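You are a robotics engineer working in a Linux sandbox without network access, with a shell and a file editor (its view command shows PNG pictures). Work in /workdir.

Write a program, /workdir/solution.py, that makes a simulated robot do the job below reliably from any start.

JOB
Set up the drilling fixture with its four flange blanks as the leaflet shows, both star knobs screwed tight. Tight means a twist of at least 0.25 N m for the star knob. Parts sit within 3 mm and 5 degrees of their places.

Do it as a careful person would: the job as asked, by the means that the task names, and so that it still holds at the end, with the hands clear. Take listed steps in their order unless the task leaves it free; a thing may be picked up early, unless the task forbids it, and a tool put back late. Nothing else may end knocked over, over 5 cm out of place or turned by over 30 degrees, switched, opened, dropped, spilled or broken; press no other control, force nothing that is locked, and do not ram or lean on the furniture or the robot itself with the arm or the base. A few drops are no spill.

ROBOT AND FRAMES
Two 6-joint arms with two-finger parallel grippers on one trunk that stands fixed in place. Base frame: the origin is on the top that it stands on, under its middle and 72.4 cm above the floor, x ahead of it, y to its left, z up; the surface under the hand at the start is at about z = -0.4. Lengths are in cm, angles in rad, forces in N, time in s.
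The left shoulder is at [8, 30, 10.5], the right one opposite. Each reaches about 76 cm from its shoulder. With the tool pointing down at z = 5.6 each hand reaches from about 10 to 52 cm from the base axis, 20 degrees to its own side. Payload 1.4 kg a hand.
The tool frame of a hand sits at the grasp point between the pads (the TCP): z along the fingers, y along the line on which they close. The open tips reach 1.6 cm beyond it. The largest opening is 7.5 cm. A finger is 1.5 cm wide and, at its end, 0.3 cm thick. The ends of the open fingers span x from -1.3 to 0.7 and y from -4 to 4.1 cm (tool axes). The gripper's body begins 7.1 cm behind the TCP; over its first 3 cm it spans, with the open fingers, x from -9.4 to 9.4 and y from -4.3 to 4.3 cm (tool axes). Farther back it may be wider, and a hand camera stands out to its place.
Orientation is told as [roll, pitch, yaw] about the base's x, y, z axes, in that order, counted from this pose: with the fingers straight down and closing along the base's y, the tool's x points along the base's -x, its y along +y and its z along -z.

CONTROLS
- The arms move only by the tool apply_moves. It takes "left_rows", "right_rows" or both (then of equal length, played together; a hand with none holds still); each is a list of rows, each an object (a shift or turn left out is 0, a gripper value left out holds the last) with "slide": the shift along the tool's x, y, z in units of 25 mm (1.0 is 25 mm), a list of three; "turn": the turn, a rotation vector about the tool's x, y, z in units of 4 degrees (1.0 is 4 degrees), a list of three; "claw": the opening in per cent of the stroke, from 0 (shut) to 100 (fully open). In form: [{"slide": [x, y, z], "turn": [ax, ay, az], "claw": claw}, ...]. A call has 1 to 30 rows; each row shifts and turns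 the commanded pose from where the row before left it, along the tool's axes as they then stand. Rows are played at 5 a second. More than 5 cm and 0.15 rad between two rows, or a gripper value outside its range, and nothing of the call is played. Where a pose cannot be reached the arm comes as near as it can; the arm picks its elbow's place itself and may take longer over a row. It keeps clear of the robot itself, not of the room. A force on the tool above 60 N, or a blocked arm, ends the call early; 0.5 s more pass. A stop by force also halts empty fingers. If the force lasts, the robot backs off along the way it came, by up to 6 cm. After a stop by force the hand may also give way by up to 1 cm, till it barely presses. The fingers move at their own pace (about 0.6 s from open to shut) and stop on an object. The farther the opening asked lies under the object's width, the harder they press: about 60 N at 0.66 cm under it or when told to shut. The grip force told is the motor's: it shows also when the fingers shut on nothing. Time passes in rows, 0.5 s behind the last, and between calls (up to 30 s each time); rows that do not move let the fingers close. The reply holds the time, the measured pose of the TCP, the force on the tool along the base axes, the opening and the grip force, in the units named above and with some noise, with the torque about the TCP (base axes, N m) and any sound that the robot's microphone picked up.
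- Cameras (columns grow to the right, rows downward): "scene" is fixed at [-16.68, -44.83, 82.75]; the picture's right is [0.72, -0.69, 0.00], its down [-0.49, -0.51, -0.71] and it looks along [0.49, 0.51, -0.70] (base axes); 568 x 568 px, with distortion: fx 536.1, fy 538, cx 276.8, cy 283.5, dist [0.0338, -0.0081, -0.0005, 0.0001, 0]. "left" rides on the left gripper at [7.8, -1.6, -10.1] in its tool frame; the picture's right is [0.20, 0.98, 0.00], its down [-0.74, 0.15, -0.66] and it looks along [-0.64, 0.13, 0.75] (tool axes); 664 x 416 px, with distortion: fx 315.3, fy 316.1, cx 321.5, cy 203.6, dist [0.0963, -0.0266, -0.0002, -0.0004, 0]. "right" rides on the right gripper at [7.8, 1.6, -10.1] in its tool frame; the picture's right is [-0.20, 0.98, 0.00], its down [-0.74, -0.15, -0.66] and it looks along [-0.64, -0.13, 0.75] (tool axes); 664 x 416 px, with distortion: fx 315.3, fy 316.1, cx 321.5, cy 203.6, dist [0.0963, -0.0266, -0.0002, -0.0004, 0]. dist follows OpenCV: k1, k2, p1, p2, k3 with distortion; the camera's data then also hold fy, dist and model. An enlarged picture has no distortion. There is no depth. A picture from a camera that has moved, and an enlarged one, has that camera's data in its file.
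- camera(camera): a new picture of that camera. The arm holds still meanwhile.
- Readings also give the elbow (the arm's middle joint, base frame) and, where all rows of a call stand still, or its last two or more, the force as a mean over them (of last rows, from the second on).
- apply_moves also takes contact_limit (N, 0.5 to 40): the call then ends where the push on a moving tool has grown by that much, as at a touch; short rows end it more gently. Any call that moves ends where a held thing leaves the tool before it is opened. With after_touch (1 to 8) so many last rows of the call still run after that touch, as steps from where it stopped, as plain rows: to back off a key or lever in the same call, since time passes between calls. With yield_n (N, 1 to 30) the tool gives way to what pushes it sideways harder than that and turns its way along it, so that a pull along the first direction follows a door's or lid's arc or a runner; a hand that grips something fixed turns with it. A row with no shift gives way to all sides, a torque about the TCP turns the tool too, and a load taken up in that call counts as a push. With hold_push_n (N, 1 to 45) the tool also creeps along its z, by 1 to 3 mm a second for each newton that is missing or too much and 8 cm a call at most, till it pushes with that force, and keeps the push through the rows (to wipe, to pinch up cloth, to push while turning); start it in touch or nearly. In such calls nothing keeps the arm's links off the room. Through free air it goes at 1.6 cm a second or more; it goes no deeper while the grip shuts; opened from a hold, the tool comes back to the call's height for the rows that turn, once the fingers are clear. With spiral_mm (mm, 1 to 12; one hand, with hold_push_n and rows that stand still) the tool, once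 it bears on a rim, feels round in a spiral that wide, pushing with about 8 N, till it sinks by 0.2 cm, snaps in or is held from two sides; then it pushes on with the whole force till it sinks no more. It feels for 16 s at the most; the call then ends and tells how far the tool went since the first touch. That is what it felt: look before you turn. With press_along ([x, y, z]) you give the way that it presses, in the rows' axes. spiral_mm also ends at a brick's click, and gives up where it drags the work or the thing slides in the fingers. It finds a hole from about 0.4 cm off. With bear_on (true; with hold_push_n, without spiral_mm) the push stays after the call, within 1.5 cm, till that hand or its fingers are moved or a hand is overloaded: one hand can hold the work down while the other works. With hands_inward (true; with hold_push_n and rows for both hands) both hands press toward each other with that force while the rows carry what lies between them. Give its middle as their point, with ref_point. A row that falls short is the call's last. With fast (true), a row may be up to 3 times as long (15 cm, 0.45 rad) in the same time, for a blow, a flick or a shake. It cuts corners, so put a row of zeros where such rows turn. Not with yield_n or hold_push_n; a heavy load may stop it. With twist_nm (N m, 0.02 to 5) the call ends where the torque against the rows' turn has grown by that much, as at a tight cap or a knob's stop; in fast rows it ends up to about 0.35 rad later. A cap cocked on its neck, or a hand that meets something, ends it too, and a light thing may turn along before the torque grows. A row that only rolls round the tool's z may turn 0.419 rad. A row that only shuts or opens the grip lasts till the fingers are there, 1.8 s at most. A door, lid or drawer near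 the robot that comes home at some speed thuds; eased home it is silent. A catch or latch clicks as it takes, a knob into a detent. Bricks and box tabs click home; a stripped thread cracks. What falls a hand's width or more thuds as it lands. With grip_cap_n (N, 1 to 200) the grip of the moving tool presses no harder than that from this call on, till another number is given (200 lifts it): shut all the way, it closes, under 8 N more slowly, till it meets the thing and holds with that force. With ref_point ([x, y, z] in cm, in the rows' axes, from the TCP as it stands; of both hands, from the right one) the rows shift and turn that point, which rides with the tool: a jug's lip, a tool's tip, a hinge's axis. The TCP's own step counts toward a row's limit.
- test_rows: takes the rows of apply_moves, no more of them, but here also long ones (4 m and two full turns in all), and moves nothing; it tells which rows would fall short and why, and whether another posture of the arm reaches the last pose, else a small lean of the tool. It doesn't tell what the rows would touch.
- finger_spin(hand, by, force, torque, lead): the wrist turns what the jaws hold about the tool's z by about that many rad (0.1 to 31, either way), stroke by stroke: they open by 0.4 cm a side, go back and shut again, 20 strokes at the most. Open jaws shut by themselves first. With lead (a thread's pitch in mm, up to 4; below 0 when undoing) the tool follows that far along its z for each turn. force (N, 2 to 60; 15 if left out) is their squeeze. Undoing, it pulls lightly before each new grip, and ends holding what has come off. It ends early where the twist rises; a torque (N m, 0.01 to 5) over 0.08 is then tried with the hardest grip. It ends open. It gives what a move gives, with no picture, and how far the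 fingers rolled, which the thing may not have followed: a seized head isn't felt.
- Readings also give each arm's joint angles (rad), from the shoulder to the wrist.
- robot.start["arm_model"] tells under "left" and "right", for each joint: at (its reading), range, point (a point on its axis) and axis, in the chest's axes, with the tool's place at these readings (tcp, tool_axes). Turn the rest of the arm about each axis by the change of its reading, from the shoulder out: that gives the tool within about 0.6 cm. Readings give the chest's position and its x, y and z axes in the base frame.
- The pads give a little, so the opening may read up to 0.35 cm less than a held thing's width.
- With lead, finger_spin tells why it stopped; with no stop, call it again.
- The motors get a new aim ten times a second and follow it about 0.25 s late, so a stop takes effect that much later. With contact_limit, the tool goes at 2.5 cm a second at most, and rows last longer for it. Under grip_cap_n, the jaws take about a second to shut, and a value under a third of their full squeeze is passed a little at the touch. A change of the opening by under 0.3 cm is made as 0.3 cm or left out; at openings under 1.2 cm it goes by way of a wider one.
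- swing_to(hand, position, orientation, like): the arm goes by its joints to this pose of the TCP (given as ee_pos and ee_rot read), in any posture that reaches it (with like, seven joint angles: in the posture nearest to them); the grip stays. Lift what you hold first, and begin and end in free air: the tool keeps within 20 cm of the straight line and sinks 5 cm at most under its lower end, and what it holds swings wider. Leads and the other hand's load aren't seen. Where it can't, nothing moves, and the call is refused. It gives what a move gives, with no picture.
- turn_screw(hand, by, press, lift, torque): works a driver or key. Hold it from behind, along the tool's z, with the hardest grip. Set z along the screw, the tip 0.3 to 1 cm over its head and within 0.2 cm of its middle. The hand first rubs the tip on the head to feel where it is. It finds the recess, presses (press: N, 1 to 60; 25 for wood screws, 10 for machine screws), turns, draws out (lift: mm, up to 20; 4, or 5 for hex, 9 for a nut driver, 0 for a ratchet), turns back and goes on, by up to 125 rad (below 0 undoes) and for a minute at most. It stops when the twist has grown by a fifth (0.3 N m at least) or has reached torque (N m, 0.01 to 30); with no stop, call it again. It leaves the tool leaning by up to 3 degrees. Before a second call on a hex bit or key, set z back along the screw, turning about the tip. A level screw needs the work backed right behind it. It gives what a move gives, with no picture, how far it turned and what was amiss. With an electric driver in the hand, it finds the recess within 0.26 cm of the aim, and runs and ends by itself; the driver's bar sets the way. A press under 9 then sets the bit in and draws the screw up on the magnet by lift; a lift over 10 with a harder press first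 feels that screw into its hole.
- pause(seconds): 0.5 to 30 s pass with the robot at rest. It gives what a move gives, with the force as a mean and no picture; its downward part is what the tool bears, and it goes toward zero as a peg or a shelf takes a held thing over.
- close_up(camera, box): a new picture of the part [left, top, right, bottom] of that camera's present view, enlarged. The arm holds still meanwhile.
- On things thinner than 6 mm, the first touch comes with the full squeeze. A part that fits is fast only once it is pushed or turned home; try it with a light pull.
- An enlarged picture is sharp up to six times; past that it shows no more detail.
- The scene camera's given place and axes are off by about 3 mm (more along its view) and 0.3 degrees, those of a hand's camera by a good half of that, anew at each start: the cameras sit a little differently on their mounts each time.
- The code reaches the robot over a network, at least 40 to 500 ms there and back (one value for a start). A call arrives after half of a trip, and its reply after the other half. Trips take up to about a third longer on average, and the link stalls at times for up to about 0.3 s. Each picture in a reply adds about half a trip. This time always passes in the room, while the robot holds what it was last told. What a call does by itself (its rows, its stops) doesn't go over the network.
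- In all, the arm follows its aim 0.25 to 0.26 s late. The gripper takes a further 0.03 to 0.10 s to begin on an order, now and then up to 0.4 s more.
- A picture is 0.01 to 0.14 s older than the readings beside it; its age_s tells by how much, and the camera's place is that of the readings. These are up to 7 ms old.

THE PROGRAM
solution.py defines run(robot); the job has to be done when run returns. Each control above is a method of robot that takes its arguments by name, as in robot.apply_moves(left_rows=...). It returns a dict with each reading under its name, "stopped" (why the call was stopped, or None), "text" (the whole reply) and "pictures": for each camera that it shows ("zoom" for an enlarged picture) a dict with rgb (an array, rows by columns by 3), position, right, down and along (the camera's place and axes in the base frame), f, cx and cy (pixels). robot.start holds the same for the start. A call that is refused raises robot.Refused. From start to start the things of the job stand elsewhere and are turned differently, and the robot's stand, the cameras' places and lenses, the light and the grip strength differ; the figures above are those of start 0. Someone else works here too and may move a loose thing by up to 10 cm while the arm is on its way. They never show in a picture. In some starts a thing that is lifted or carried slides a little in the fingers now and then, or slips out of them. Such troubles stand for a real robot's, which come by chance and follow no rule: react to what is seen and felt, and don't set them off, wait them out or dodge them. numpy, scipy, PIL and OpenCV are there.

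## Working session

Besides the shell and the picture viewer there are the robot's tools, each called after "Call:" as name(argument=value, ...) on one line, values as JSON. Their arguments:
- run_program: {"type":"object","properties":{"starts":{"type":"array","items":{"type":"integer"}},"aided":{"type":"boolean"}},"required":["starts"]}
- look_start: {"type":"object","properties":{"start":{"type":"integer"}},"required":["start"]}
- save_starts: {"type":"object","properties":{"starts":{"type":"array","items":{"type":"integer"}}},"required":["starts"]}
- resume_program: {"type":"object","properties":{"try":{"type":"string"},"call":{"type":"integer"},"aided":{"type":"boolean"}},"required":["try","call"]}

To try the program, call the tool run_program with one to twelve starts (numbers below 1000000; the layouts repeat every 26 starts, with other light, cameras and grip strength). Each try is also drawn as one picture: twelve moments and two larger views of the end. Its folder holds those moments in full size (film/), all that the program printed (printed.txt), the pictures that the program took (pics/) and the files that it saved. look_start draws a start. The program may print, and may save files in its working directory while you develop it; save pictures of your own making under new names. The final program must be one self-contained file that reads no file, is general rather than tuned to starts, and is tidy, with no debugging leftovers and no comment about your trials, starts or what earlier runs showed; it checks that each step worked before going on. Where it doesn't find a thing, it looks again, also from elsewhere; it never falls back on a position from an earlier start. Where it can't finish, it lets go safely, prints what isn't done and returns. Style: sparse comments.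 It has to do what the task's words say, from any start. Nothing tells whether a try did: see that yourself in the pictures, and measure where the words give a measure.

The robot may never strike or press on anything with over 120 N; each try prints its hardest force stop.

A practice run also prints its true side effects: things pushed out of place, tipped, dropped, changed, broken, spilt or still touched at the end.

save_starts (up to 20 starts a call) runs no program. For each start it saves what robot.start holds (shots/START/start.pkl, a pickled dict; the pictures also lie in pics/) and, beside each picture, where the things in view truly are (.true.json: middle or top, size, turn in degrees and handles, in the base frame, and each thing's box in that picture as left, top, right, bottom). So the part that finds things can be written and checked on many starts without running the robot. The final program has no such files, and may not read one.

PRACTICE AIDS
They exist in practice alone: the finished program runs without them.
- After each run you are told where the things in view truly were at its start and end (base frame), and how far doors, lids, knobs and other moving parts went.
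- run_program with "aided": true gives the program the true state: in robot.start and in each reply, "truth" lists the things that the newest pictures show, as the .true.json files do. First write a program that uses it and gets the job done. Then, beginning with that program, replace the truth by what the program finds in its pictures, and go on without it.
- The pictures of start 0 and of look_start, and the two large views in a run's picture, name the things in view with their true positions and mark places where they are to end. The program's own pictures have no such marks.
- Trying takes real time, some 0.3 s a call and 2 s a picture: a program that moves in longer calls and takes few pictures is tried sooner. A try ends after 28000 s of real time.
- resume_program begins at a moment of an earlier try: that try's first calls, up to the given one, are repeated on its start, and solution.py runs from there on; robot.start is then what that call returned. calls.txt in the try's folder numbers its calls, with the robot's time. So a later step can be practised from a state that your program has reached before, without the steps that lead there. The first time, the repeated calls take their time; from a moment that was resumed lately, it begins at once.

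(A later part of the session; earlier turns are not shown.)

```bash
cd /workdir && cat src/10_base.py src/30_shapes.py src/35_parts.py
```

```text
"""Sets up the drilling fixture as its leaflet shows. Lengths are in cm, angles in rad."""
import contextlib
import copy
import functools
import itertools
from types import SimpleNamespace

import cv2
import numpy as np
from scipy import ndimage
from scipy.optimize import linear_sum_assignment
from scipy.spatial import ConvexHull
from scipy.spatial.distance import cdist
from scipy.spatial.transform import Rotation

PI = np.pi
DEG = PI / 180
EX, EY, EZ = np.eye(3)
norm = np.linalg.norm


# ---------------------------------------------------------------- geometry

def unit(v):
    v = np.asarray(v, float)
    return v / np.maximum(norm(v, axis=-1, keepdims=True), 1e-12)


def wrap(angle, period=2 * PI):
    return (angle + period / 2) % period - period / 2


def rot(vector):
    return cv2.Rodrigues(np.asarray(vector, float))[0]


def rotvec(R):
    return Rotation.from_matrix(R).as_rotvec()


def about(axis, angle):
    """Rotation matrices about the coordinate axis 0, 1 or 2 for any array of angles."""
    c, s = np.cos(angle), np.sin(angle)
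    i, j = (axis + 1) % 3, (axis + 2) % 3
    R = np.zeros(np.shape(angle) + (3, 3))
    R[..., axis, axis] = 1
    R[..., i, i] = R[..., j, j] = c
    R[..., j, i], R[..., i, j] = s, -s
    return R


def turn_onto(a, b):
    """The smallest rotation that takes direction a to direction b."""
    axis = np.cross(a, b)
    return rot(unit(axis) * np.arctan2(norm(axis), np.dot(a, b)))


def angle_between(a, b):
    return np.arctan2(norm(np.cross(a, b)), np.dot(a, b))


def frame(p=(0, 0, 0), R=np.eye(3)):
    p = np.asarray(p, float)
    T = np.zeros(np.broadcast_shapes(p.shape[:-1], R.shape[:-2]) + (4, 4))
    T[..., :3, :3], T[..., :3, 3], T[..., 3, 3] = R, p, 1
    return T


def inverse(T):
    R = np.swapaxes(T[..., :3, :3], -1, -2)
    return frame(-(R @ T[..., :3, 3:])[..., 0], R)


def apply(T, points):
    return np.asarray(points, float) @ T[:3, :3].T + T[:3, 3]


def shifted(T, by):
    return frame(T[..., :3, 3] + by, T[..., :3, :3])


def blend(A, B, s):
    R = A[:3, :3] @ rot(s * rotvec(A[:3, :3].T @ B[:3, :3]))
    return frame(A[:3, 3] + s * (B[:3, 3] - A[:3, 3]), R)


def difference(A, B):
    """Shift and turn that lead from pose A to pose B, in A's axes."""
    D = inverse(A) @ B
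    return np.r_[D[:3, 3], rotvec(D[:3, :3])]


def nudged(T, step):
    return T @ frame(step[:3], rot(step[3:6]))


# ---------------------------------------------------------------- shapes

def steps(length, spacing, least=1):
    n = max(least, int(round(length / spacing)))
    return (np.arange(n) + 0.5) / n


def circle(radius, z, spacing, at=(0, 0)):
    a = 2 * PI * steps(2 * PI * radius, spacing, 16)
    out = np.c_[np.cos(a), np.sin(a), 0 * a]
    return out * radius + [*at, z], np.cross(EZ, out)


class Turned:
    """A body of revolution. The profile holds (radius, height) and, at a sharp rim, a third value."""
    CELL = 0.02

    def __init__(self, profile, at=(0, 0)):
        self.at = np.array([*at, 0.0])
        self.profile = np.array([p[:2] for p in profile], float)
        self.rims = [p[:2] for p in profile if len(p) > 2]
        self.corner = np.array([-0.2, self.profile[:, 1].min() - 0.2])
        outline = np.where([[True, False]] & (self.profile == 0), -0.2, self.profile)
        cells = np.round((outline - self.corner) / self.CELL).astype(np.int32)
        grid = cv2.fillPoly(np.zeros(cells.max(0)[::-1] + 4, np.uint8), [cells], 1)
        self.grid = cv2.erode(grid, np.ones((5, 5), np.uint8)) > 0

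    def inside(self, p):
        r = np.hypot(p[..., 0] - self.at[0], p[..., 1] - self.at[1])
        i = np.clip((p[..., 2] - self.corner[1]) / self.CELL + 0.5, 0, self.grid.shape[0] - 1).astype(int)
        j = np.clip((r - self.corner[0]) / self.CELL + 0.5, 0, self.grid.shape[1] - 1).astype(int)
        return self.grid[i, j]

    def edges(self, eye, spacing):
        found = [circle(r, z, spacing, self.at[:2]) for r, z in self.rims]
        eye = eye - self.at
        d = np.diff(self.profile, axis=0)
        way = np.r_[0, np.cumsum(norm(d, axis=1))]
        s = steps(way[-1], spacing) * way[-1]
        r, z = np.interp(s, way, self.profile[:, 0]), np.interp(s, way, self.profile[:, 1])
        dr, dz = d[np.searchsorted(way, s) - 1].T
        cosine = (r + dr / np.maximum(dz, 1e-6) * (eye[2] - z)) / max(np.hypot(*eye[:2]), 1e-6)
        limb = (dz > 1e-3) & (abs(cosine) < 0.97)
        for side in (-1, 1):
            a = np.arctan2(eye[1], eye[0]) + side * np.arccos(cosine[limb])
            out = np.c_[np.cos(a), np.sin(a)]
            found.append((np.c_[out * r[limb, None], z[limb]] + self.at, unit(np.c_[out * dr[limb, None], dz[limb]])))
        return found

    def corners(self):
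        return np.vstack([circle(r, z, 9, self.at[:2])[0] for r, z in self.profile])

    def blocks(self):
        return [column(max(a[0], b[0]), a[1], b[1], self.at[:2])
                for a, b in zip(self.profile, self.profile[1:]) if b[1] > a[1] + 0.2]


class Sphere:
    def __init__(self, radius, z):
        self.radius, self.centre = radius, z * EZ

    def inside(self, p):
        return norm(p - self.centre, axis=-1) < self.radius - 0.04

    def edges(self, eye, spacing):
        sine = self.radius / norm(eye - self.centre)
        R = turn_onto(EZ, unit(eye - self.centre))
        p, d = circle(self.radius * np.sqrt(1 - sine ** 2), self.radius * sine, spacing)
        return [(p @ R.T + self.centre, d @ R.T)]

    def corners(self):
        return np.vstack([circle(self.radius * np.cos(a), self.centre[2] + self.radius * np.sin(a), 9)[0]
                          for a in np.linspace(-PI / 2, PI / 2, 7)])

    def blocks(self):
        return [column(self.radius, self.centre[2] - self.radius, self.centre[2] + self.radius)]


class Prism:
    """An outline drawn up from one height to another, with round holes (x, y, radius) through it."""
    CELL = 0.04

    def __init__(self, outline, low, high, holes=()):
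        self.outline, self.low, self.high, self.holes = np.array(outline, float), low, high, holes
        self.corner = self.outline.min(0) - 0.2
        cells = np.round((self.outline - self.corner) / self.CELL).astype(np.int32)
        grid = cv2.fillPoly(np.zeros(cells.max(0)[::-1] + 4, np.uint8), [cells], 1)
        self.grid = cv2.erode(grid, np.ones((3, 3), np.uint8)) > 0
        self.known = {}

    def inside(self, p):
        cell = np.clip((p[..., :2] - self.corner) / self.CELL + 0.5, 0, np.array(self.grid.shape[::-1]) - 1).astype(int)
        return self.grid[cell[..., 1], cell[..., 0]] & (p[..., 2] > self.low + 0.03) & (p[..., 2] < self.high - 0.03)

    def edges(self, eye, spacing):
        if spacing not in self.known:
            loop = np.vstack([self.outline, self.outline[:1]])
            d = np.diff(loop, axis=0)
            way = np.r_[0, np.cumsum(norm(d, axis=1))]
            s = steps(way[-1], spacing) * way[-1]
            xy = np.c_[np.interp(s, way, loop[:, 0]), np.interp(s, way, loop[:, 1])]
            along = unit(np.c_[d[np.searchsorted(way, s) - 1], 0 * s])
            self.known[spacing] = [edge for z in (self.low, self.high) for edge in
                                   [(np.c_[xy, z + 0 * s], along)] +
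                                   [circle(r, z, spacing / 2, (x, y)) for x, y, r in self.holes]]
        return self.known[spacing]

    def corners(self):
        return np.array([[*p, z] for p in self.outline for z in (self.low, self.high)])

    def blocks(self):
        if len(self.outline) > 4:
            return [column(norm(self.outline, axis=1).max(), self.low, self.high)]
        return [slab(*np.ptp(self.outline, axis=0), self.low, self.high, self.outline.mean(0))]


class Ridges:
    """Lines that show from every side."""

    def __init__(self, lines, spacing):
        pairs = [(np.array(a), np.array(b)) for line in lines for a, b in zip(line, line[1:])]
        shares = [steps(norm(b - a), spacing, 3)[:, None] for a, b in pairs]
        self.points = np.vstack([a + s * (b - a) for (a, b), s in zip(pairs, shares)])
        self.along = np.vstack([unit(b - a) + 0 * s for (a, b), s in zip(pairs, shares)])

    def edges(self, eye):
        return self.points, self.along


class Solid:
    def __init__(self, *pieces, spacing=0.2):
        self.pieces, self.spacing = pieces, spacing
        corners = np.vstack([piece.corners() for piece in pieces])
        self.hull = corners[ConvexHull(corners).vertices]
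        self.middle = (corners.min(0) + corners.max(0)) / 2
        self.reach = norm(corners - self.middle, axis=1).max()
        self.blocks = [block for piece in pieces for block in piece.blocks()]

    def inside(self, p):
        return np.any([piece.inside(p) for piece in self.pieces], axis=0)

    def hides(self, points, eye):
        """Which points cannot be seen from the eye; both are given in the solid's own frame."""
        ray = unit(eye - points)
        nearest = ((self.middle - points) * ray).sum(1)
        half = np.sqrt(np.maximum(self.reach ** 2 - norm(self.middle - points, axis=1) ** 2 + nearest ** 2, 0))
        hidden = (half > 0) & (nearest + half > 0.1)
        near = np.maximum(nearest - half, 0.08)[hidden, None]
        s = near + ((nearest + half)[hidden, None] - near) * np.linspace(0, 1, int(24 + 5 * self.reach)) ** 1.4
        hidden[hidden] = self.inside(points[hidden, None] + s[..., None] * ray[hidden, None]).any(1)
        return hidden

    def edges(self, eye):
        """Points on the edges that show from the eye, and the edges' directions."""
        found = [edge for piece in self.pieces for edge in piece.edges(eye, self.spacing)]
        points, along = np.vstack([e[0] for e in found]), np.vstack([e[1] for e in found])
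        shown = ~self.hides(points, eye)
        return points[shown], along[shown]


def rectangle(length, width):
    return np.array([[-1, -1], [1, -1], [1, 1], [-1, 1]]) * [length / 2, width / 2]


def star(tip, valley):
    share = np.array([-0.12, 0.12, 0.3, 0.5, 0.7])
    radii = np.tile([tip, tip, valley + 0.09, valley, valley + 0.09], 8)
    a = ((np.arange(8)[:, None] + share + 0.5) * PI / 4).ravel()
    return np.c_[radii * np.cos(a), radii * np.sin(a)]


RIM = 1
SHANK = [(0, 0), (0.45, 0, RIM), (0.595, 0.28), (0.595, 1.4, RIM)]
SOLIDS = {
    'pin': Solid(Turned(SHANK + [(1.595, 1.4, RIM), (1.595, 2.4, RIM), (0.775, 2.4, RIM), (0.775, 3.35),
                                 (0.575, 3.7, RIM), (0, 3.7)])),
    'ball': Solid(Turned(SHANK + [(1.095, 1.4, RIM), (1.095, 2.6, RIM), (0.4, 2.6, RIM), (0.4, 3.6), (0, 3.6)]),
                  Sphere(0.885, 4.3)),
    'puck': Solid(Turned(SHANK + [(1.295, 1.4, RIM), (1.295, 3.82), (1.235, 3.9, RIM), (0, 3.9)])),
    'spring': Solid(Turned([(0.59, 0), (0.91, 0.08, RIM), (0.91, 2.9), (0.865, 3.04, RIM), (0.59, 3.01, RIM)]),
                    spacing=0.15),
    'flange': Solid(Turned([(0.8, 0), (2.6, 0.06, RIM), (2.6, 0.9), (2.53, 0.99, RIM), (1.6, 1.06, RIM), (1.6, 2.1),
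                            (1.52, 2.19, RIM), (0.87, 2.2, RIM)]), spacing=0.25),
    'washer': Solid(Turned([(0.53, 0), (1.24, 0.05, RIM), (1.24, 0.7), (1.18, 0.79, RIM), (0.63, 0.8, RIM)]),
                    spacing=0.15),
    'knob': Solid(Prism(star(2.05, 1.7), 1.0, 2.28, [(0, 0, 0.545)]),
                  Turned([(0.5, 0), (1.095, 0, RIM), (1.095, 1.0), (0.5, 1.0)]), spacing=0.15),
    'clamp': Solid(Prism(rectangle(12, 2.6), 0.6, 1.9, [(0, 0, 0.555)]),
                   *(Turned([(0, 0), (0.55, 0), (0.7, 0.6), (0, 0.6)], (x, 0)) for x in (-4.5, 4.5)), spacing=0.3),
}

PLATE_SIZE, PLATE_HEIGHT, STUD_HEIGHT = (25.02, 17.02), 2.2, 6.97
PIN_HOLES = [(x, y) for x in (-7, 7) for y in (4.5, -4.5)]
BALL_HOLE, PUCK_HOLE = (0, -4.5), (0, 4.5)
HOLES = PIN_HOLES + [BALL_HOLE, PUCK_HOLE]
STUDS = [(-7, 0), (7, 0)]
STUD = Solid(Turned([(0, 0), (0.485, 0, RIM), (0.485, STUD_HEIGHT - 0.15), (0.42, STUD_HEIGHT, RIM), (0, STUD_HEIGHT)]),
             spacing=0.4)
PLATE = Solid(Prism(rectangle(*PLATE_SIZE), -PLATE_HEIGHT, 0, [(x, y, 0.595) for x, y in HOLES]), spacing=0.6)
PLATE.blocks.append(slab(31, 3, -PLATE_HEIGHT, -0.3))
LUG = np.array(list(itertools.product((12.5, 15.1), (-1.3, 1.3), (-PLATE_HEIGHT, -1.1))))
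LEAFLET = Solid(Prism(rectangle(42, 29.7) + [0, 14.85], -0.05, 0), spacing=1.0)
LEAFLET.blocks = [slab(44, 31, -1, 0.7, (0, 15.5)), slab(44, 18, -9, 0, (0, 15)), slab(44, 8, -22, 0, (0, 15))]
BOARDS = [(Solid(Prism(rectangle(19.05, 12), 0, 1.98), spacing=0.6), -1),
          (Solid(Prism(rectangle(14, 9.6), 0, 1.2), spacing=0.6), 1)]
```

```bash
cd /workdir && cat src/20_kin.py src/25_clear.py src/40_view.py src/50_room.py
```

```text
# ---------------------------------------------------------------- kinematics

TOOL_DOWN = np.diag([-1.0, 1.0, -1.0])
MOVING_JOINTS = [0, 1, 3, 4, 5, 6]


class Kinematics:
    """One arm, with joints counted as base yaw, three pitches, wrist swing and wrist roll."""
    SHOULDER, UPPER, FORE, FORE_BEND, WRIST = 2.0, 26.402, 25.223, 0.2402, 7.40
    TCP = np.array([4.41, 0.0, 16.63])

    def __init__(self, model, chest):
        axes = np.array(model['axis'])
        self.base = np.array([*model['point'][0][:2], model['point'][1][2]]) + np.round(chest, 1)
        self.sign = np.array([np.sign(axes[0, 2]), 1, 1, 1, -np.sign(axes[0, 2]), -np.sign(axes[0, 2])])
        self.zero = np.array([0, 0, 0, 0, PI / 2, 0])
        ends = np.array([self.from_reading(end) for end in np.array(model['range']).T])
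        self.low, self.high = ends.min(0), ends.max(0)

    def from_reading(self, angles):
        return (np.asarray(angles)[MOVING_JOINTS] - self.zero) * self.sign

    def to_reading(self, q):
        return np.insert(q * self.sign + self.zero, 2, 0.0).tolist()

    def links(self, q):
        """Frames of the upper arm, the forearm, the wrist and the tool."""
        q = np.asarray(q, float)
        yaw = about(2, q[..., 0])
        upper = frame(self.base + self.SHOULDER * yaw[..., 0], yaw @ about(1, q[..., 1]))
        fore = frame(upper[..., :3, 3] + self.UPPER * upper[..., :3, 2],
                     yaw @ about(1, q[..., 1] + q[..., 2] - self.FORE_BEND))
        wrist = frame(fore[..., :3, 3] + self.FORE * fore[..., :3, 2],
                      yaw @ about(1, q[..., 1:4].sum(-1) - PI))
        R = wrist[..., :3, :3] @ about(0, q[..., 4]) @ about(2, q[..., 5]) @ TOOL_DOWN
        tool = frame(wrist[..., :3, 3] - self.WRIST * wrist[..., :3, 2] + R @ self.TCP, R)
        return upper, fore, wrist, tool

    def tool(self, q):
        return self.links(q)[3]

    def axes(self, q):
        """A point on each joint's axis, and the axis."""
        upper, fore, wrist, tool = self.links(q)
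        centre = wrist[:3, 3] - self.WRIST * wrist[:3, 2]
        points = np.array([self.base, upper[:3, 3], fore[:3, 3], wrist[:3, 3], centre, centre])
        return points, np.array([EZ, upper[:3, 1], upper[:3, 1], upper[:3, 1], wrist[:3, 0], -tool[:3, 2]])

    def jacobian(self, q, point):
        points, axes = self.axes(q)
        return np.hstack([np.cross(axes, point - points), axes]).T

    def weight_torques(self, q):
        upper, fore, wrist, tool = self.links(q)
        points, axes = self.axes(q)
        centres = [apply(upper, (0, 0, 13)), apply(fore, (0, 0, 13)), apply(wrist, (2, 0, -5)),
                   apply(tool, (-4.41, 0, -13)), apply(tool, (-3.9, 0, -7))]
        arms = np.array(centres)[:, None] - points
        moments = np.tril(arms[..., 0] * axes[:, 1] - arms[..., 1] * axes[:, 0], 1)
        return 0.0981 * np.array([1.3, 1.0, 0.45, 0.35, 0.7]) @ moments

    def solve(self, T):
        """Joint angles for tool poses, and how far they stay from their limits (below 0: out of reach)."""
        R = T[..., :3, :3]
        w = T[..., :3, 3] - R @ self.TCP - self.base
        yaw = np.arctan2(w[..., 1], w[..., 0])
        M = about(2, -yaw) @ R @ TOOL_DOWN
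        pitch = np.arctan2(M[..., 0, 2], M[..., 2, 2])
        swing = -np.arcsin(np.clip(M[..., 1, 2], -1, 1))
        roll = np.arctan2(M[..., 1, 0], M[..., 1, 1])
        r = np.hypot(w[..., 0], w[..., 1]) - self.SHOULDER + self.WRIST * np.sin(pitch)
        z = w[..., 2] + self.WRIST * np.cos(pitch)
        cosine = (r * r + z * z - self.UPPER ** 2 - self.FORE ** 2) / (2 * self.UPPER * self.FORE)
        bend = np.arccos(np.clip(cosine, -1, 1))
        upper = np.arctan2(r, z) - np.arctan2(self.FORE * np.sin(bend), self.UPPER + self.FORE * np.cos(bend))
        fore = bend + self.FORE_BEND
        q = np.stack([yaw, upper, fore, pitch + PI - upper - fore, swing, roll], -1)
        room = np.minimum(q - self.low, self.high - q).min(-1)
        return q, np.minimum(room, bend - 0.2 - np.maximum(cosine - 1, 0))


# ---------------------------------------------------------------- clearance

def beads(a, b, radius, count):
    return np.c_[np.linspace(a, b, count), np.full(count, radius)]


FINGER_SECTIONS = [(1.6, -0.7, 0.3), (0.8, -1.3, 0.42), (0, -1.9, 0.56), (-1.1, -2.8, 0.75), (-2.6, -4.3, 1.35),
                   (-4.1, -5.9, 2.0), (-5.1, -9.5, 2.4)]
FINGER = np.vstack([beads((0.6, y, z), (rear, y, z), 0, int(2.2 - rear / 1.4))
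                    for z, rear, thickness in FINGER_SECTIONS for y in (0, thickness)])
PALM = np.vstack([beads((x, -3.1, -7.4), (x, 3.1, -7.4), 1.45, 4) for x in (-0.7, -4.5, -8.4)] +
                 [beads((-4.41, 0, -11), (-4.41, 0, -17), 3.2, 3), beads((0, 0, -10.5), (5, 0, -10.5), 1.6, 3),
                  beads((7.9, -1.6, -10.6), (7.9, 1.6, -10.6), 1.85, 2)])
LINKS = [np.vstack([beads((0, 0, 0), (0, 0, 22), 4.2, 6), [0, 0, 26.4, 5.2]]),
         np.vstack([[-5, 0, 5, 5], beads((-4.5, 0, 8), (0, 0, 25.2), 3.8, 6)]),
         np.array([[0, 0, -3, 3.6], [4.5, 0, -3, 3.2], [6.5, 0, -7.4, 3.9]])]
HAND_ROUGHLY = np.array([[-4.4, 0, -14, 4], [-4.4, 0, -6.5, 7.8], [0, 0, -1.5, 5.6], [2, 0, -11, 2.5], [7, 0, -10.6, 3.8]])
FINGER_RIDGES = [[(0.57, 0.26, 1.6), (0.59, 0.73, -1.11), (0.62, 1.74, -3.6)],
                 [(0.57, 0.26, 1.6), (0.57, 0, 1.6), (-0.57, 0, 1.6), (-2.32, 0, -0.6), (-4.64, 0.2, -3)]]


def finger_pieces(opening):
    """Corners of convex pieces that cover the fingers and the gripper's body."""
    sections = [(1.7, -0.62, 0.33), (-1.1, -2.9, 0.84), (-4.6, -6.5, 2.45), (-7, -9.5, 2.6)]
    corners = np.array([[(x, y + opening / 2, z) for x in (0.68, rear) for y in (-0.07, thickness)]
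                        for z, rear, thickness in sections])
    pieces = [np.vstack(pair) * [1, side, 1] for pair in zip(corners, corners[1:]) for side in (1, -1)]
    return pieces + [np.array(list(itertools.product((1, -9), (-6, 6), (-5.5, -8))))]


def carried(solid, pose):
    hull = solid.hull[::len(solid.hull) // 24 + 1]
    return placed(pose, np.c_[hull, np.zeros(len(hull))])


def hand_beads(opening):
    finger = FINGER + [0, opening / 2, 0, 0]
    return np.vstack([finger, finger * [1, -1, 1, 1], PALM])


def placed(T, spheres):
    """Spheres (x, y, z, radius) carried along by any array of poses."""
    centres = spheres[:, :3] @ np.swapaxes(T[..., :3, :3], -1, -2) + T[..., None, :3, 3]
    return np.concatenate([centres, np.broadcast_to(spheres[:, 3:], centres.shape[:-1] + (1,))], -1)


class Block:
    """A box with three half sides, or a cylinder with a radius and a half height."""

    def __init__(self, pose, half):
        self.pose, self.half, self.reach = pose, np.array(half, float), norm(half)

    def moved(self, T):
        return Block(T @ self.pose, self.half)

    def distance(self, points):
        p = (points - self.pose[:3, 3]) @ self.pose[:3, :3]
        if len(self.half) == 2:
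            p = np.stack([np.hypot(p[..., 0], p[..., 1]), p[..., 2]], -1)
        beyond = abs(p) - self.half
        return norm(np.maximum(beyond, 0), axis=-1) + np.minimum(beyond.max(-1), 0)


def column(radius, low, high, at=(0, 0)):
    return Block(frame([*at, (low + high) / 2]), (radius, (high - low) / 2))


def slab(length, width, low, high, at=(0, 0)):
    return Block(frame([*at, (low + high) / 2]), (length / 2, width / 2, (high - low) / 2))


def clearance(spheres, blocks, enough=4.0):
    """For each set of spheres, its least distance from the blocks."""
    flat = spheres.reshape(-1, 4)
    gaps = np.full(len(flat), enough)
    for block in blocks:
        offset = flat[:, :3] - block.pose[:3, 3]
        near = np.einsum('ij,ij->i', offset, offset) < (block.reach + enough + flat[:, 3]) ** 2
        gaps[near] = np.minimum(gaps[near], block.distance(flat[near, :3]) - flat[near, 3])
    return gaps.reshape(spheres.shape[:-1]).min(-1)


def gap_between(spheres, others):
    apart = cdist(spheres.reshape(-1, 4)[:, :3], others[:, :3]) - others[:, 3]
    return (apart.min(1).reshape(spheres.shape[:-1]) - spheres[..., 3]).min(-1)


UPPER_ARM = [slab(8.2, 5.4, 0, 30), Block(frame(R=about(0, PI / 2)), (4.4, 3.3))]
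ARM_BASES = [slab(9.2, width, -1, top, (6, y)) for width, top in ((22, 2), (18.8, 6.3)) for y in (30, -30)]
POLE = np.vstack([[0, 0, 3, 6], beads((0, 0, 8), (-15.6, 0, 55), 3.4, 17), beads((-15.6, 0, 57), (-11, 0, 66), 6.5, 3)])
STAND = [column(5.6, -1, 9), slab(9, 22, -1, 1, (5.2, 30)), slab(9, 22, -1, 1, (5.2, -30)),
         slab(7.6, 9, 0, 9, (6, 30)), slab(7.6, 9, 0, 9, (6, -30))]


# ---------------------------------------------------------------- pictures

OPPONENT = np.array([[1 / 3, 1 / 3, 1 / 3], [1, -1, 0], [0.5, 0.5, -1]])


def camera_pose(picture):
    u, _, vt = np.linalg.svd(np.array([picture['right'], picture['down'], picture['along']], float).T)
    return frame(picture['position'], u @ vt)


def sample(image, uv):
    flat = np.asarray(uv, np.float32).reshape(-1, 2)
    rows = np.zeros((len(flat) // 1024 + 1, 1024, 2), np.float32)
    rows.reshape(-1, 2)[:len(flat)] = flat
    values = cv2.remap(image, rows, None, cv2.INTER_LINEAR).reshape((-1,) + image.shape[2:])
    return values[:len(flat)].reshape(np.shape(uv)[:-1] + image.shape[2:])


class View:
    """A picture without distortion. 'free' marks the pixels that the robot does not cover."""

    def __init__(self, rgb, f, centre, pose, free=None):
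        self.rgb, self.f, self.centre, self.pose = rgb, f, np.array(centre, float), pose
        self.free = np.ones(rgb.shape[:2], np.uint8) if free is None else free
        self.free[:2] = self.free[-2:] = self.free[:, :2] = self.free[:, -2:] = 0
        self._slopes = None

    def pixels(self, local):
        return self.centre + self.f * local[..., :2] / np.maximum(local[..., 2:], 0.5)

    def project(self, points):
        return self.pixels(apply(inverse(self.pose), points))

    def rays(self, uv):
        flat = (np.asarray(uv, float) - self.centre) / self.f
        return np.concatenate([flat, np.ones(flat.shape[:-1] + (1,))], -1) @ self.pose[:3, :3].T

    def on_level(self, uv, z):
        rays = self.rays(uv)
        return self.pose[:3, 3] + rays * (z - self.pose[2, 3]) / np.minimum(rays[..., 2:], -1e-3)

    def shows(self, uv):
        cell = np.clip(np.round(uv), 0, np.array(self.free.shape[::-1]) - 1).astype(int)
        return self.free[cell[..., 1], cell[..., 0]] > 0

    def hide(self, points):
        """Marks what the points span in the picture as covered."""
        local = apply(inverse(self.pose), points)
        if local[:, 2].min() > 0.5:
            corners = np.clip(np.round(self.pixels(local)), -9000, 9000).astype(np.int32)
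            cv2.fillConvexPoly(self.free, cv2.convexHull(corners), 0)

    def matrix(self):
        return np.array([[self.f, 0, self.centre[0]], [0, self.f, self.centre[1]], [0, 0, 1]])

    def facing(self, point, radius, scale):
        """The part round a point as an upright camera aimed at it would see it, at scale pixels a cm."""
        sight = point - self.pose[:3, 3]
        right = unit(np.cross(sight, EZ) + 1e-9 * EX)
        R = np.array([right, np.cross(unit(sight), right), unit(sight)]).T
        half, f = int(radius * scale), scale * norm(sight)
        warp = self.matrix() @ self.pose[:3, :3].T @ R @ np.linalg.inv([[f, 0, half], [0, f, half], [0, 0, 1]])
        over = int(np.clip(self.f / f + 0.7, 1, 4))
        shrink = np.array([[1, 0, (1 - over) / 2], [0, 1, (1 - over) / 2], [0, 0, over]])
        size = 2 * half + 1
        rgb = cv2.warpPerspective(self.rgb, warp @ shrink, (size * over,) * 2,
                                  flags=cv2.WARP_INVERSE_MAP | cv2.INTER_CUBIC, borderMode=cv2.BORDER_REPLICATE)
        free = cv2.warpPerspective(self.free, warp, (size, size), flags=cv2.WARP_INVERSE_MAP | cv2.INTER_NEAREST)
        rgb = cv2.resize(rgb, (size, size), interpolation=cv2.INTER_AREA)
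        return View(rgb, f, (half, half), frame(self.pose[:3, 3], R), free)

    def tones(self, blur):
        """Lightness, redness and yellowness on a logarithmic scale."""
        return cv2.transform(np.log(cv2.GaussianBlur(self.rgb.astype(np.float32), (0, 0), blur) + 12), OPPONENT)

    def slopes(self):
        """Squared edge strength as a vector at twice the edge normal's angle, in units of the grain."""
        if self._slopes is None:
            tones = cv2.transform(self.rgb.astype(np.float32), OPPONENT)
            light = 32 * (cv2.blur(cv2.blur(tones[..., 0], (21, 21)), (21, 21))[..., None] + 25)
            tones = cv2.GaussianBlur(tones, (0, 0), 0.9) - 0.6 * cv2.GaussianBlur(tones, (0, 0), 3)
            gx, gy = cv2.Scharr(tones, -1, 1, 0) / light, cv2.Scharr(tones, -1, 0, 1) / light
            doubled = np.dstack([(gx * gx - gy * gy).sum(2), 2 * (gx * gy).sum(2)])
            strength = norm(doubled, axis=2)[self.free > 0]
            grain = np.percentile(strength, 35) if len(strength) else 0
            self._slopes = (doubled * self.free[..., None] / (10 * grain + 0.008 ** 2)).astype(np.float32)
        return self._slopes

    def edge_field(self, blur):
        """Like slopes, but with all clear edges equally strong and spread by blur pixels."""
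        strength = norm(self.slopes(), axis=2)
        field = self.slopes() / (cv2.dilate(strength, np.ones((5, 5), np.uint8)) * 0.5 + strength * 0.5 + 1)[..., None]
        return cv2.GaussianBlur(field, (0, 0), blur) * np.float32(np.hypot(1, blur))


def blank_view(picture):
    return View(picture['rgb'], picture['f'], (picture['cx'], picture['cy']), camera_pose(picture))


def outline(view, solid, pose, others=()):
    """The edges of a solid that the view shows: their points, pixels and normals."""
    eye = view.pose[:3, 3]
    points, along = solid.edges(apply(inverse(pose), eye))
    world = apply(pose, points)
    uv = view.project(world)
    tangent = view.project(apply(pose, points + 0.01 * along)) - uv
    shown = view.shows(uv) & (apply(inverse(view.pose), world)[:, 2] > 3)
    for other, at in others:
        shown[shown] = ~other.hides(apply(inverse(at), world[shown]), apply(inverse(at), eye))
    return points[shown], uv[shown], unit(tangent[shown, ::-1] * [1, -1])


def doubled(normals):
    return np.stack([normals[..., 0] ** 2 - normals[..., 1] ** 2, 2 * normals[..., 0] * normals[..., 1]], -1)


def edges_across(view, uv, normals, span):
    """Along each normal: the offsets of the edges that cross it, and their clearness from 0 to 1."""
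    offsets = np.arange(-int(span) - 1, int(span) + 2)
    power = (sample(view.slopes(), uv[:, None] + offsets[:, None] * normals[:, None]) * doubled(normals)[:, None]).sum(2)
    height = np.sqrt(np.maximum(power, 0))
    before, at, after = height[:, :-2], height[:, 1:-1], height[:, 2:]
    peak = (at > before) & (at >= after)
    fine = 0.5 * (after - before) / np.maximum(2 * at - before - after, 1e-6)
    rival = ndimage.maximum_filter1d(at, 9, axis=1)
    return offsets[1:-1] + fine * peak, peak * at ** 2 / (at ** 2 + 1 + 0.08 * rival ** 2) * 1.08


class Fit:
    """'score' is the share of the edges that are there, 'weakest' the same for the worst direction."""

    def __init__(self, x, spread, weights, normals):
        self.x, self.spread, self.count = x, spread, len(weights)
        self.score = weights.sum() / max(self.count, 8)
        shares = (normals @ circle(1, 0, 9)[0][:8, :2].T) ** 2
        self.weakest = (weights @ shares / (shares.sum(0) + 3)).min()


def fit_edges(scene, sigma, span, start=None, last_width=1.0):
    """Finds the values x that lay the edges of scene(x) on those in its pictures.

    scene(x) lists (view, camera pose, solid, its pose, what may hide it); sigma holds the
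    expected size of each value, span the expected error in pixels.
    """
    sigma = np.asarray(sigma, float)
    x = np.zeros(len(sigma)) if start is None else np.array(start, float)
    prior = np.diag(sigma ** -2.0)
    widths = [last_width] * 2
    while widths[0] < span:
        widths.insert(0, widths[0] * 1.7)
    for width in widths:
        varied = [scene(x + 1e-4 * e) for e in np.eye(len(x))]
        rows = []
        for k, (view, camera, solid, pose, others) in enumerate(scene(x)):
            back = view.pose @ inverse(camera)
            points, uv, normals = outline(view, solid, back @ pose, [(s, back @ at) for s, at in others])
            moved = [view.pixels(apply(inverse(v[k][1]) @ v[k][3], points)) - uv for v in varied]
            rows.append(((np.array(moved) * normals).sum(2).T / 1e-4, normals,
                         *edges_across(view, uv, normals, 2.5 * width + 1)))
        J, normals, offsets, clear = (np.vstack(column) for column in zip(*rows))
        if len(J) < 8:
            return Fit(x, np.diag(sigma ** 2), np.zeros(len(J)), normals)
        step, each = np.zeros(len(x)), np.arange(len(J))
        for _ in range(4):
            weights = clear * np.exp(-0.5 * ((offsets - (J @ step)[:, None]) / width) ** 2)
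            best = weights.argmax(1)
            weight = weights[each, best]
            weighted = J.T * weight / (1.5 * width) ** 2
            information = weighted @ J + prior
            step = np.linalg.solve(information, weighted @ offsets[each, best] - prior @ x)
        x = x + step
    return Fit(x, np.linalg.inv(information), weight, normals)


# ---------------------------------------------------------------- the room

class Trouble(Exception):
    """A step did not work."""


class Thing:
    def __init__(self, kind, pose, solid=None):
        self.kind, self.pose, self.solid = kind, pose, solid or SOLIDS[kind]

    def centre(self):
        return apply(self.pose, self.solid.middle)

    def blocks(self):
        return [block.moved(self.pose) for block in self.solid.blocks]


def fixture(plate):
    return [Thing('plate', plate, PLATE)] + [Thing('stud', plate @ frame([*at, 0]), STUD) for at in STUDS]


def staged(view, camera, things, covers=()):
    """The things as fit_edges takes them."""
    return [(view, camera, thing.solid, thing.pose, [(t.solid, t.pose) for t in [*things, *covers] if t is not thing])
            for thing in things]


class Room:
    def __init__(self):
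        self.level, self.origin, self.plate = -0.4, np.zeros(3), None
        self.furniture, self.loose, self.fitted = [], [], []
        self.unknown_height = 6.5

    def things(self):
        return self.furniture + self.loose + self.fitted

    def near(self, thing):
        """The fixed things that may hide some of this one."""
        return [other for other in self.furniture + self.fitted if other.kind != 'leaflet' and other is not thing and
                norm(other.centre() - thing.centre()) < other.solid.reach + 9]

    def is_open(self, points):
        """Which points lie where a part may be: within reach, off the robot and not behind the leaflet."""
        reach = np.hypot(points[:, 0] - 6, abs(points[:, 1]) - 30)
        good = (reach < 74) & (reach > 4.5) & (norm(points[:, :2], axis=1) > 5.5)
        good &= (abs(apply(inverse(self.plate), points)[:, :2]) < [64, 46]).all(1)
        for thing in self.furniture:
            if thing.kind == 'leaflet':
                local = apply(inverse(thing.pose), points)
                good &= (local[:, 2] > -0.5) | (abs(local[:, 0]) > 21 - local[:, 2] / 2)
        return good

    def bare(self, view):
        """A copy of the view without the leaflet, the lugs and what stands on the plate."""
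        view = View(view.rgb, view.f, view.centre, view.pose, view.free.copy())
        for thing in self.furniture + self.fitted:
            if thing.kind not in ('plate', 'board'):
                view.hide(apply(thing.pose, thing.solid.hull + 0.15 * np.sign(thing.solid.hull - thing.solid.middle)))
        for side in (-1, 1):
            view.hide(apply(self.plate, LUG * [side, 1, 1]))
        return view

    def blocks(self, without=()):
        fixed = [slab(400, 400, self.level - 50, self.level + self.unknown_height)] + [block.moved(frame(self.origin)) for block in STAND]
        return fixed + [block for thing in self.things() if thing not in without for block in thing.blocks()]
```

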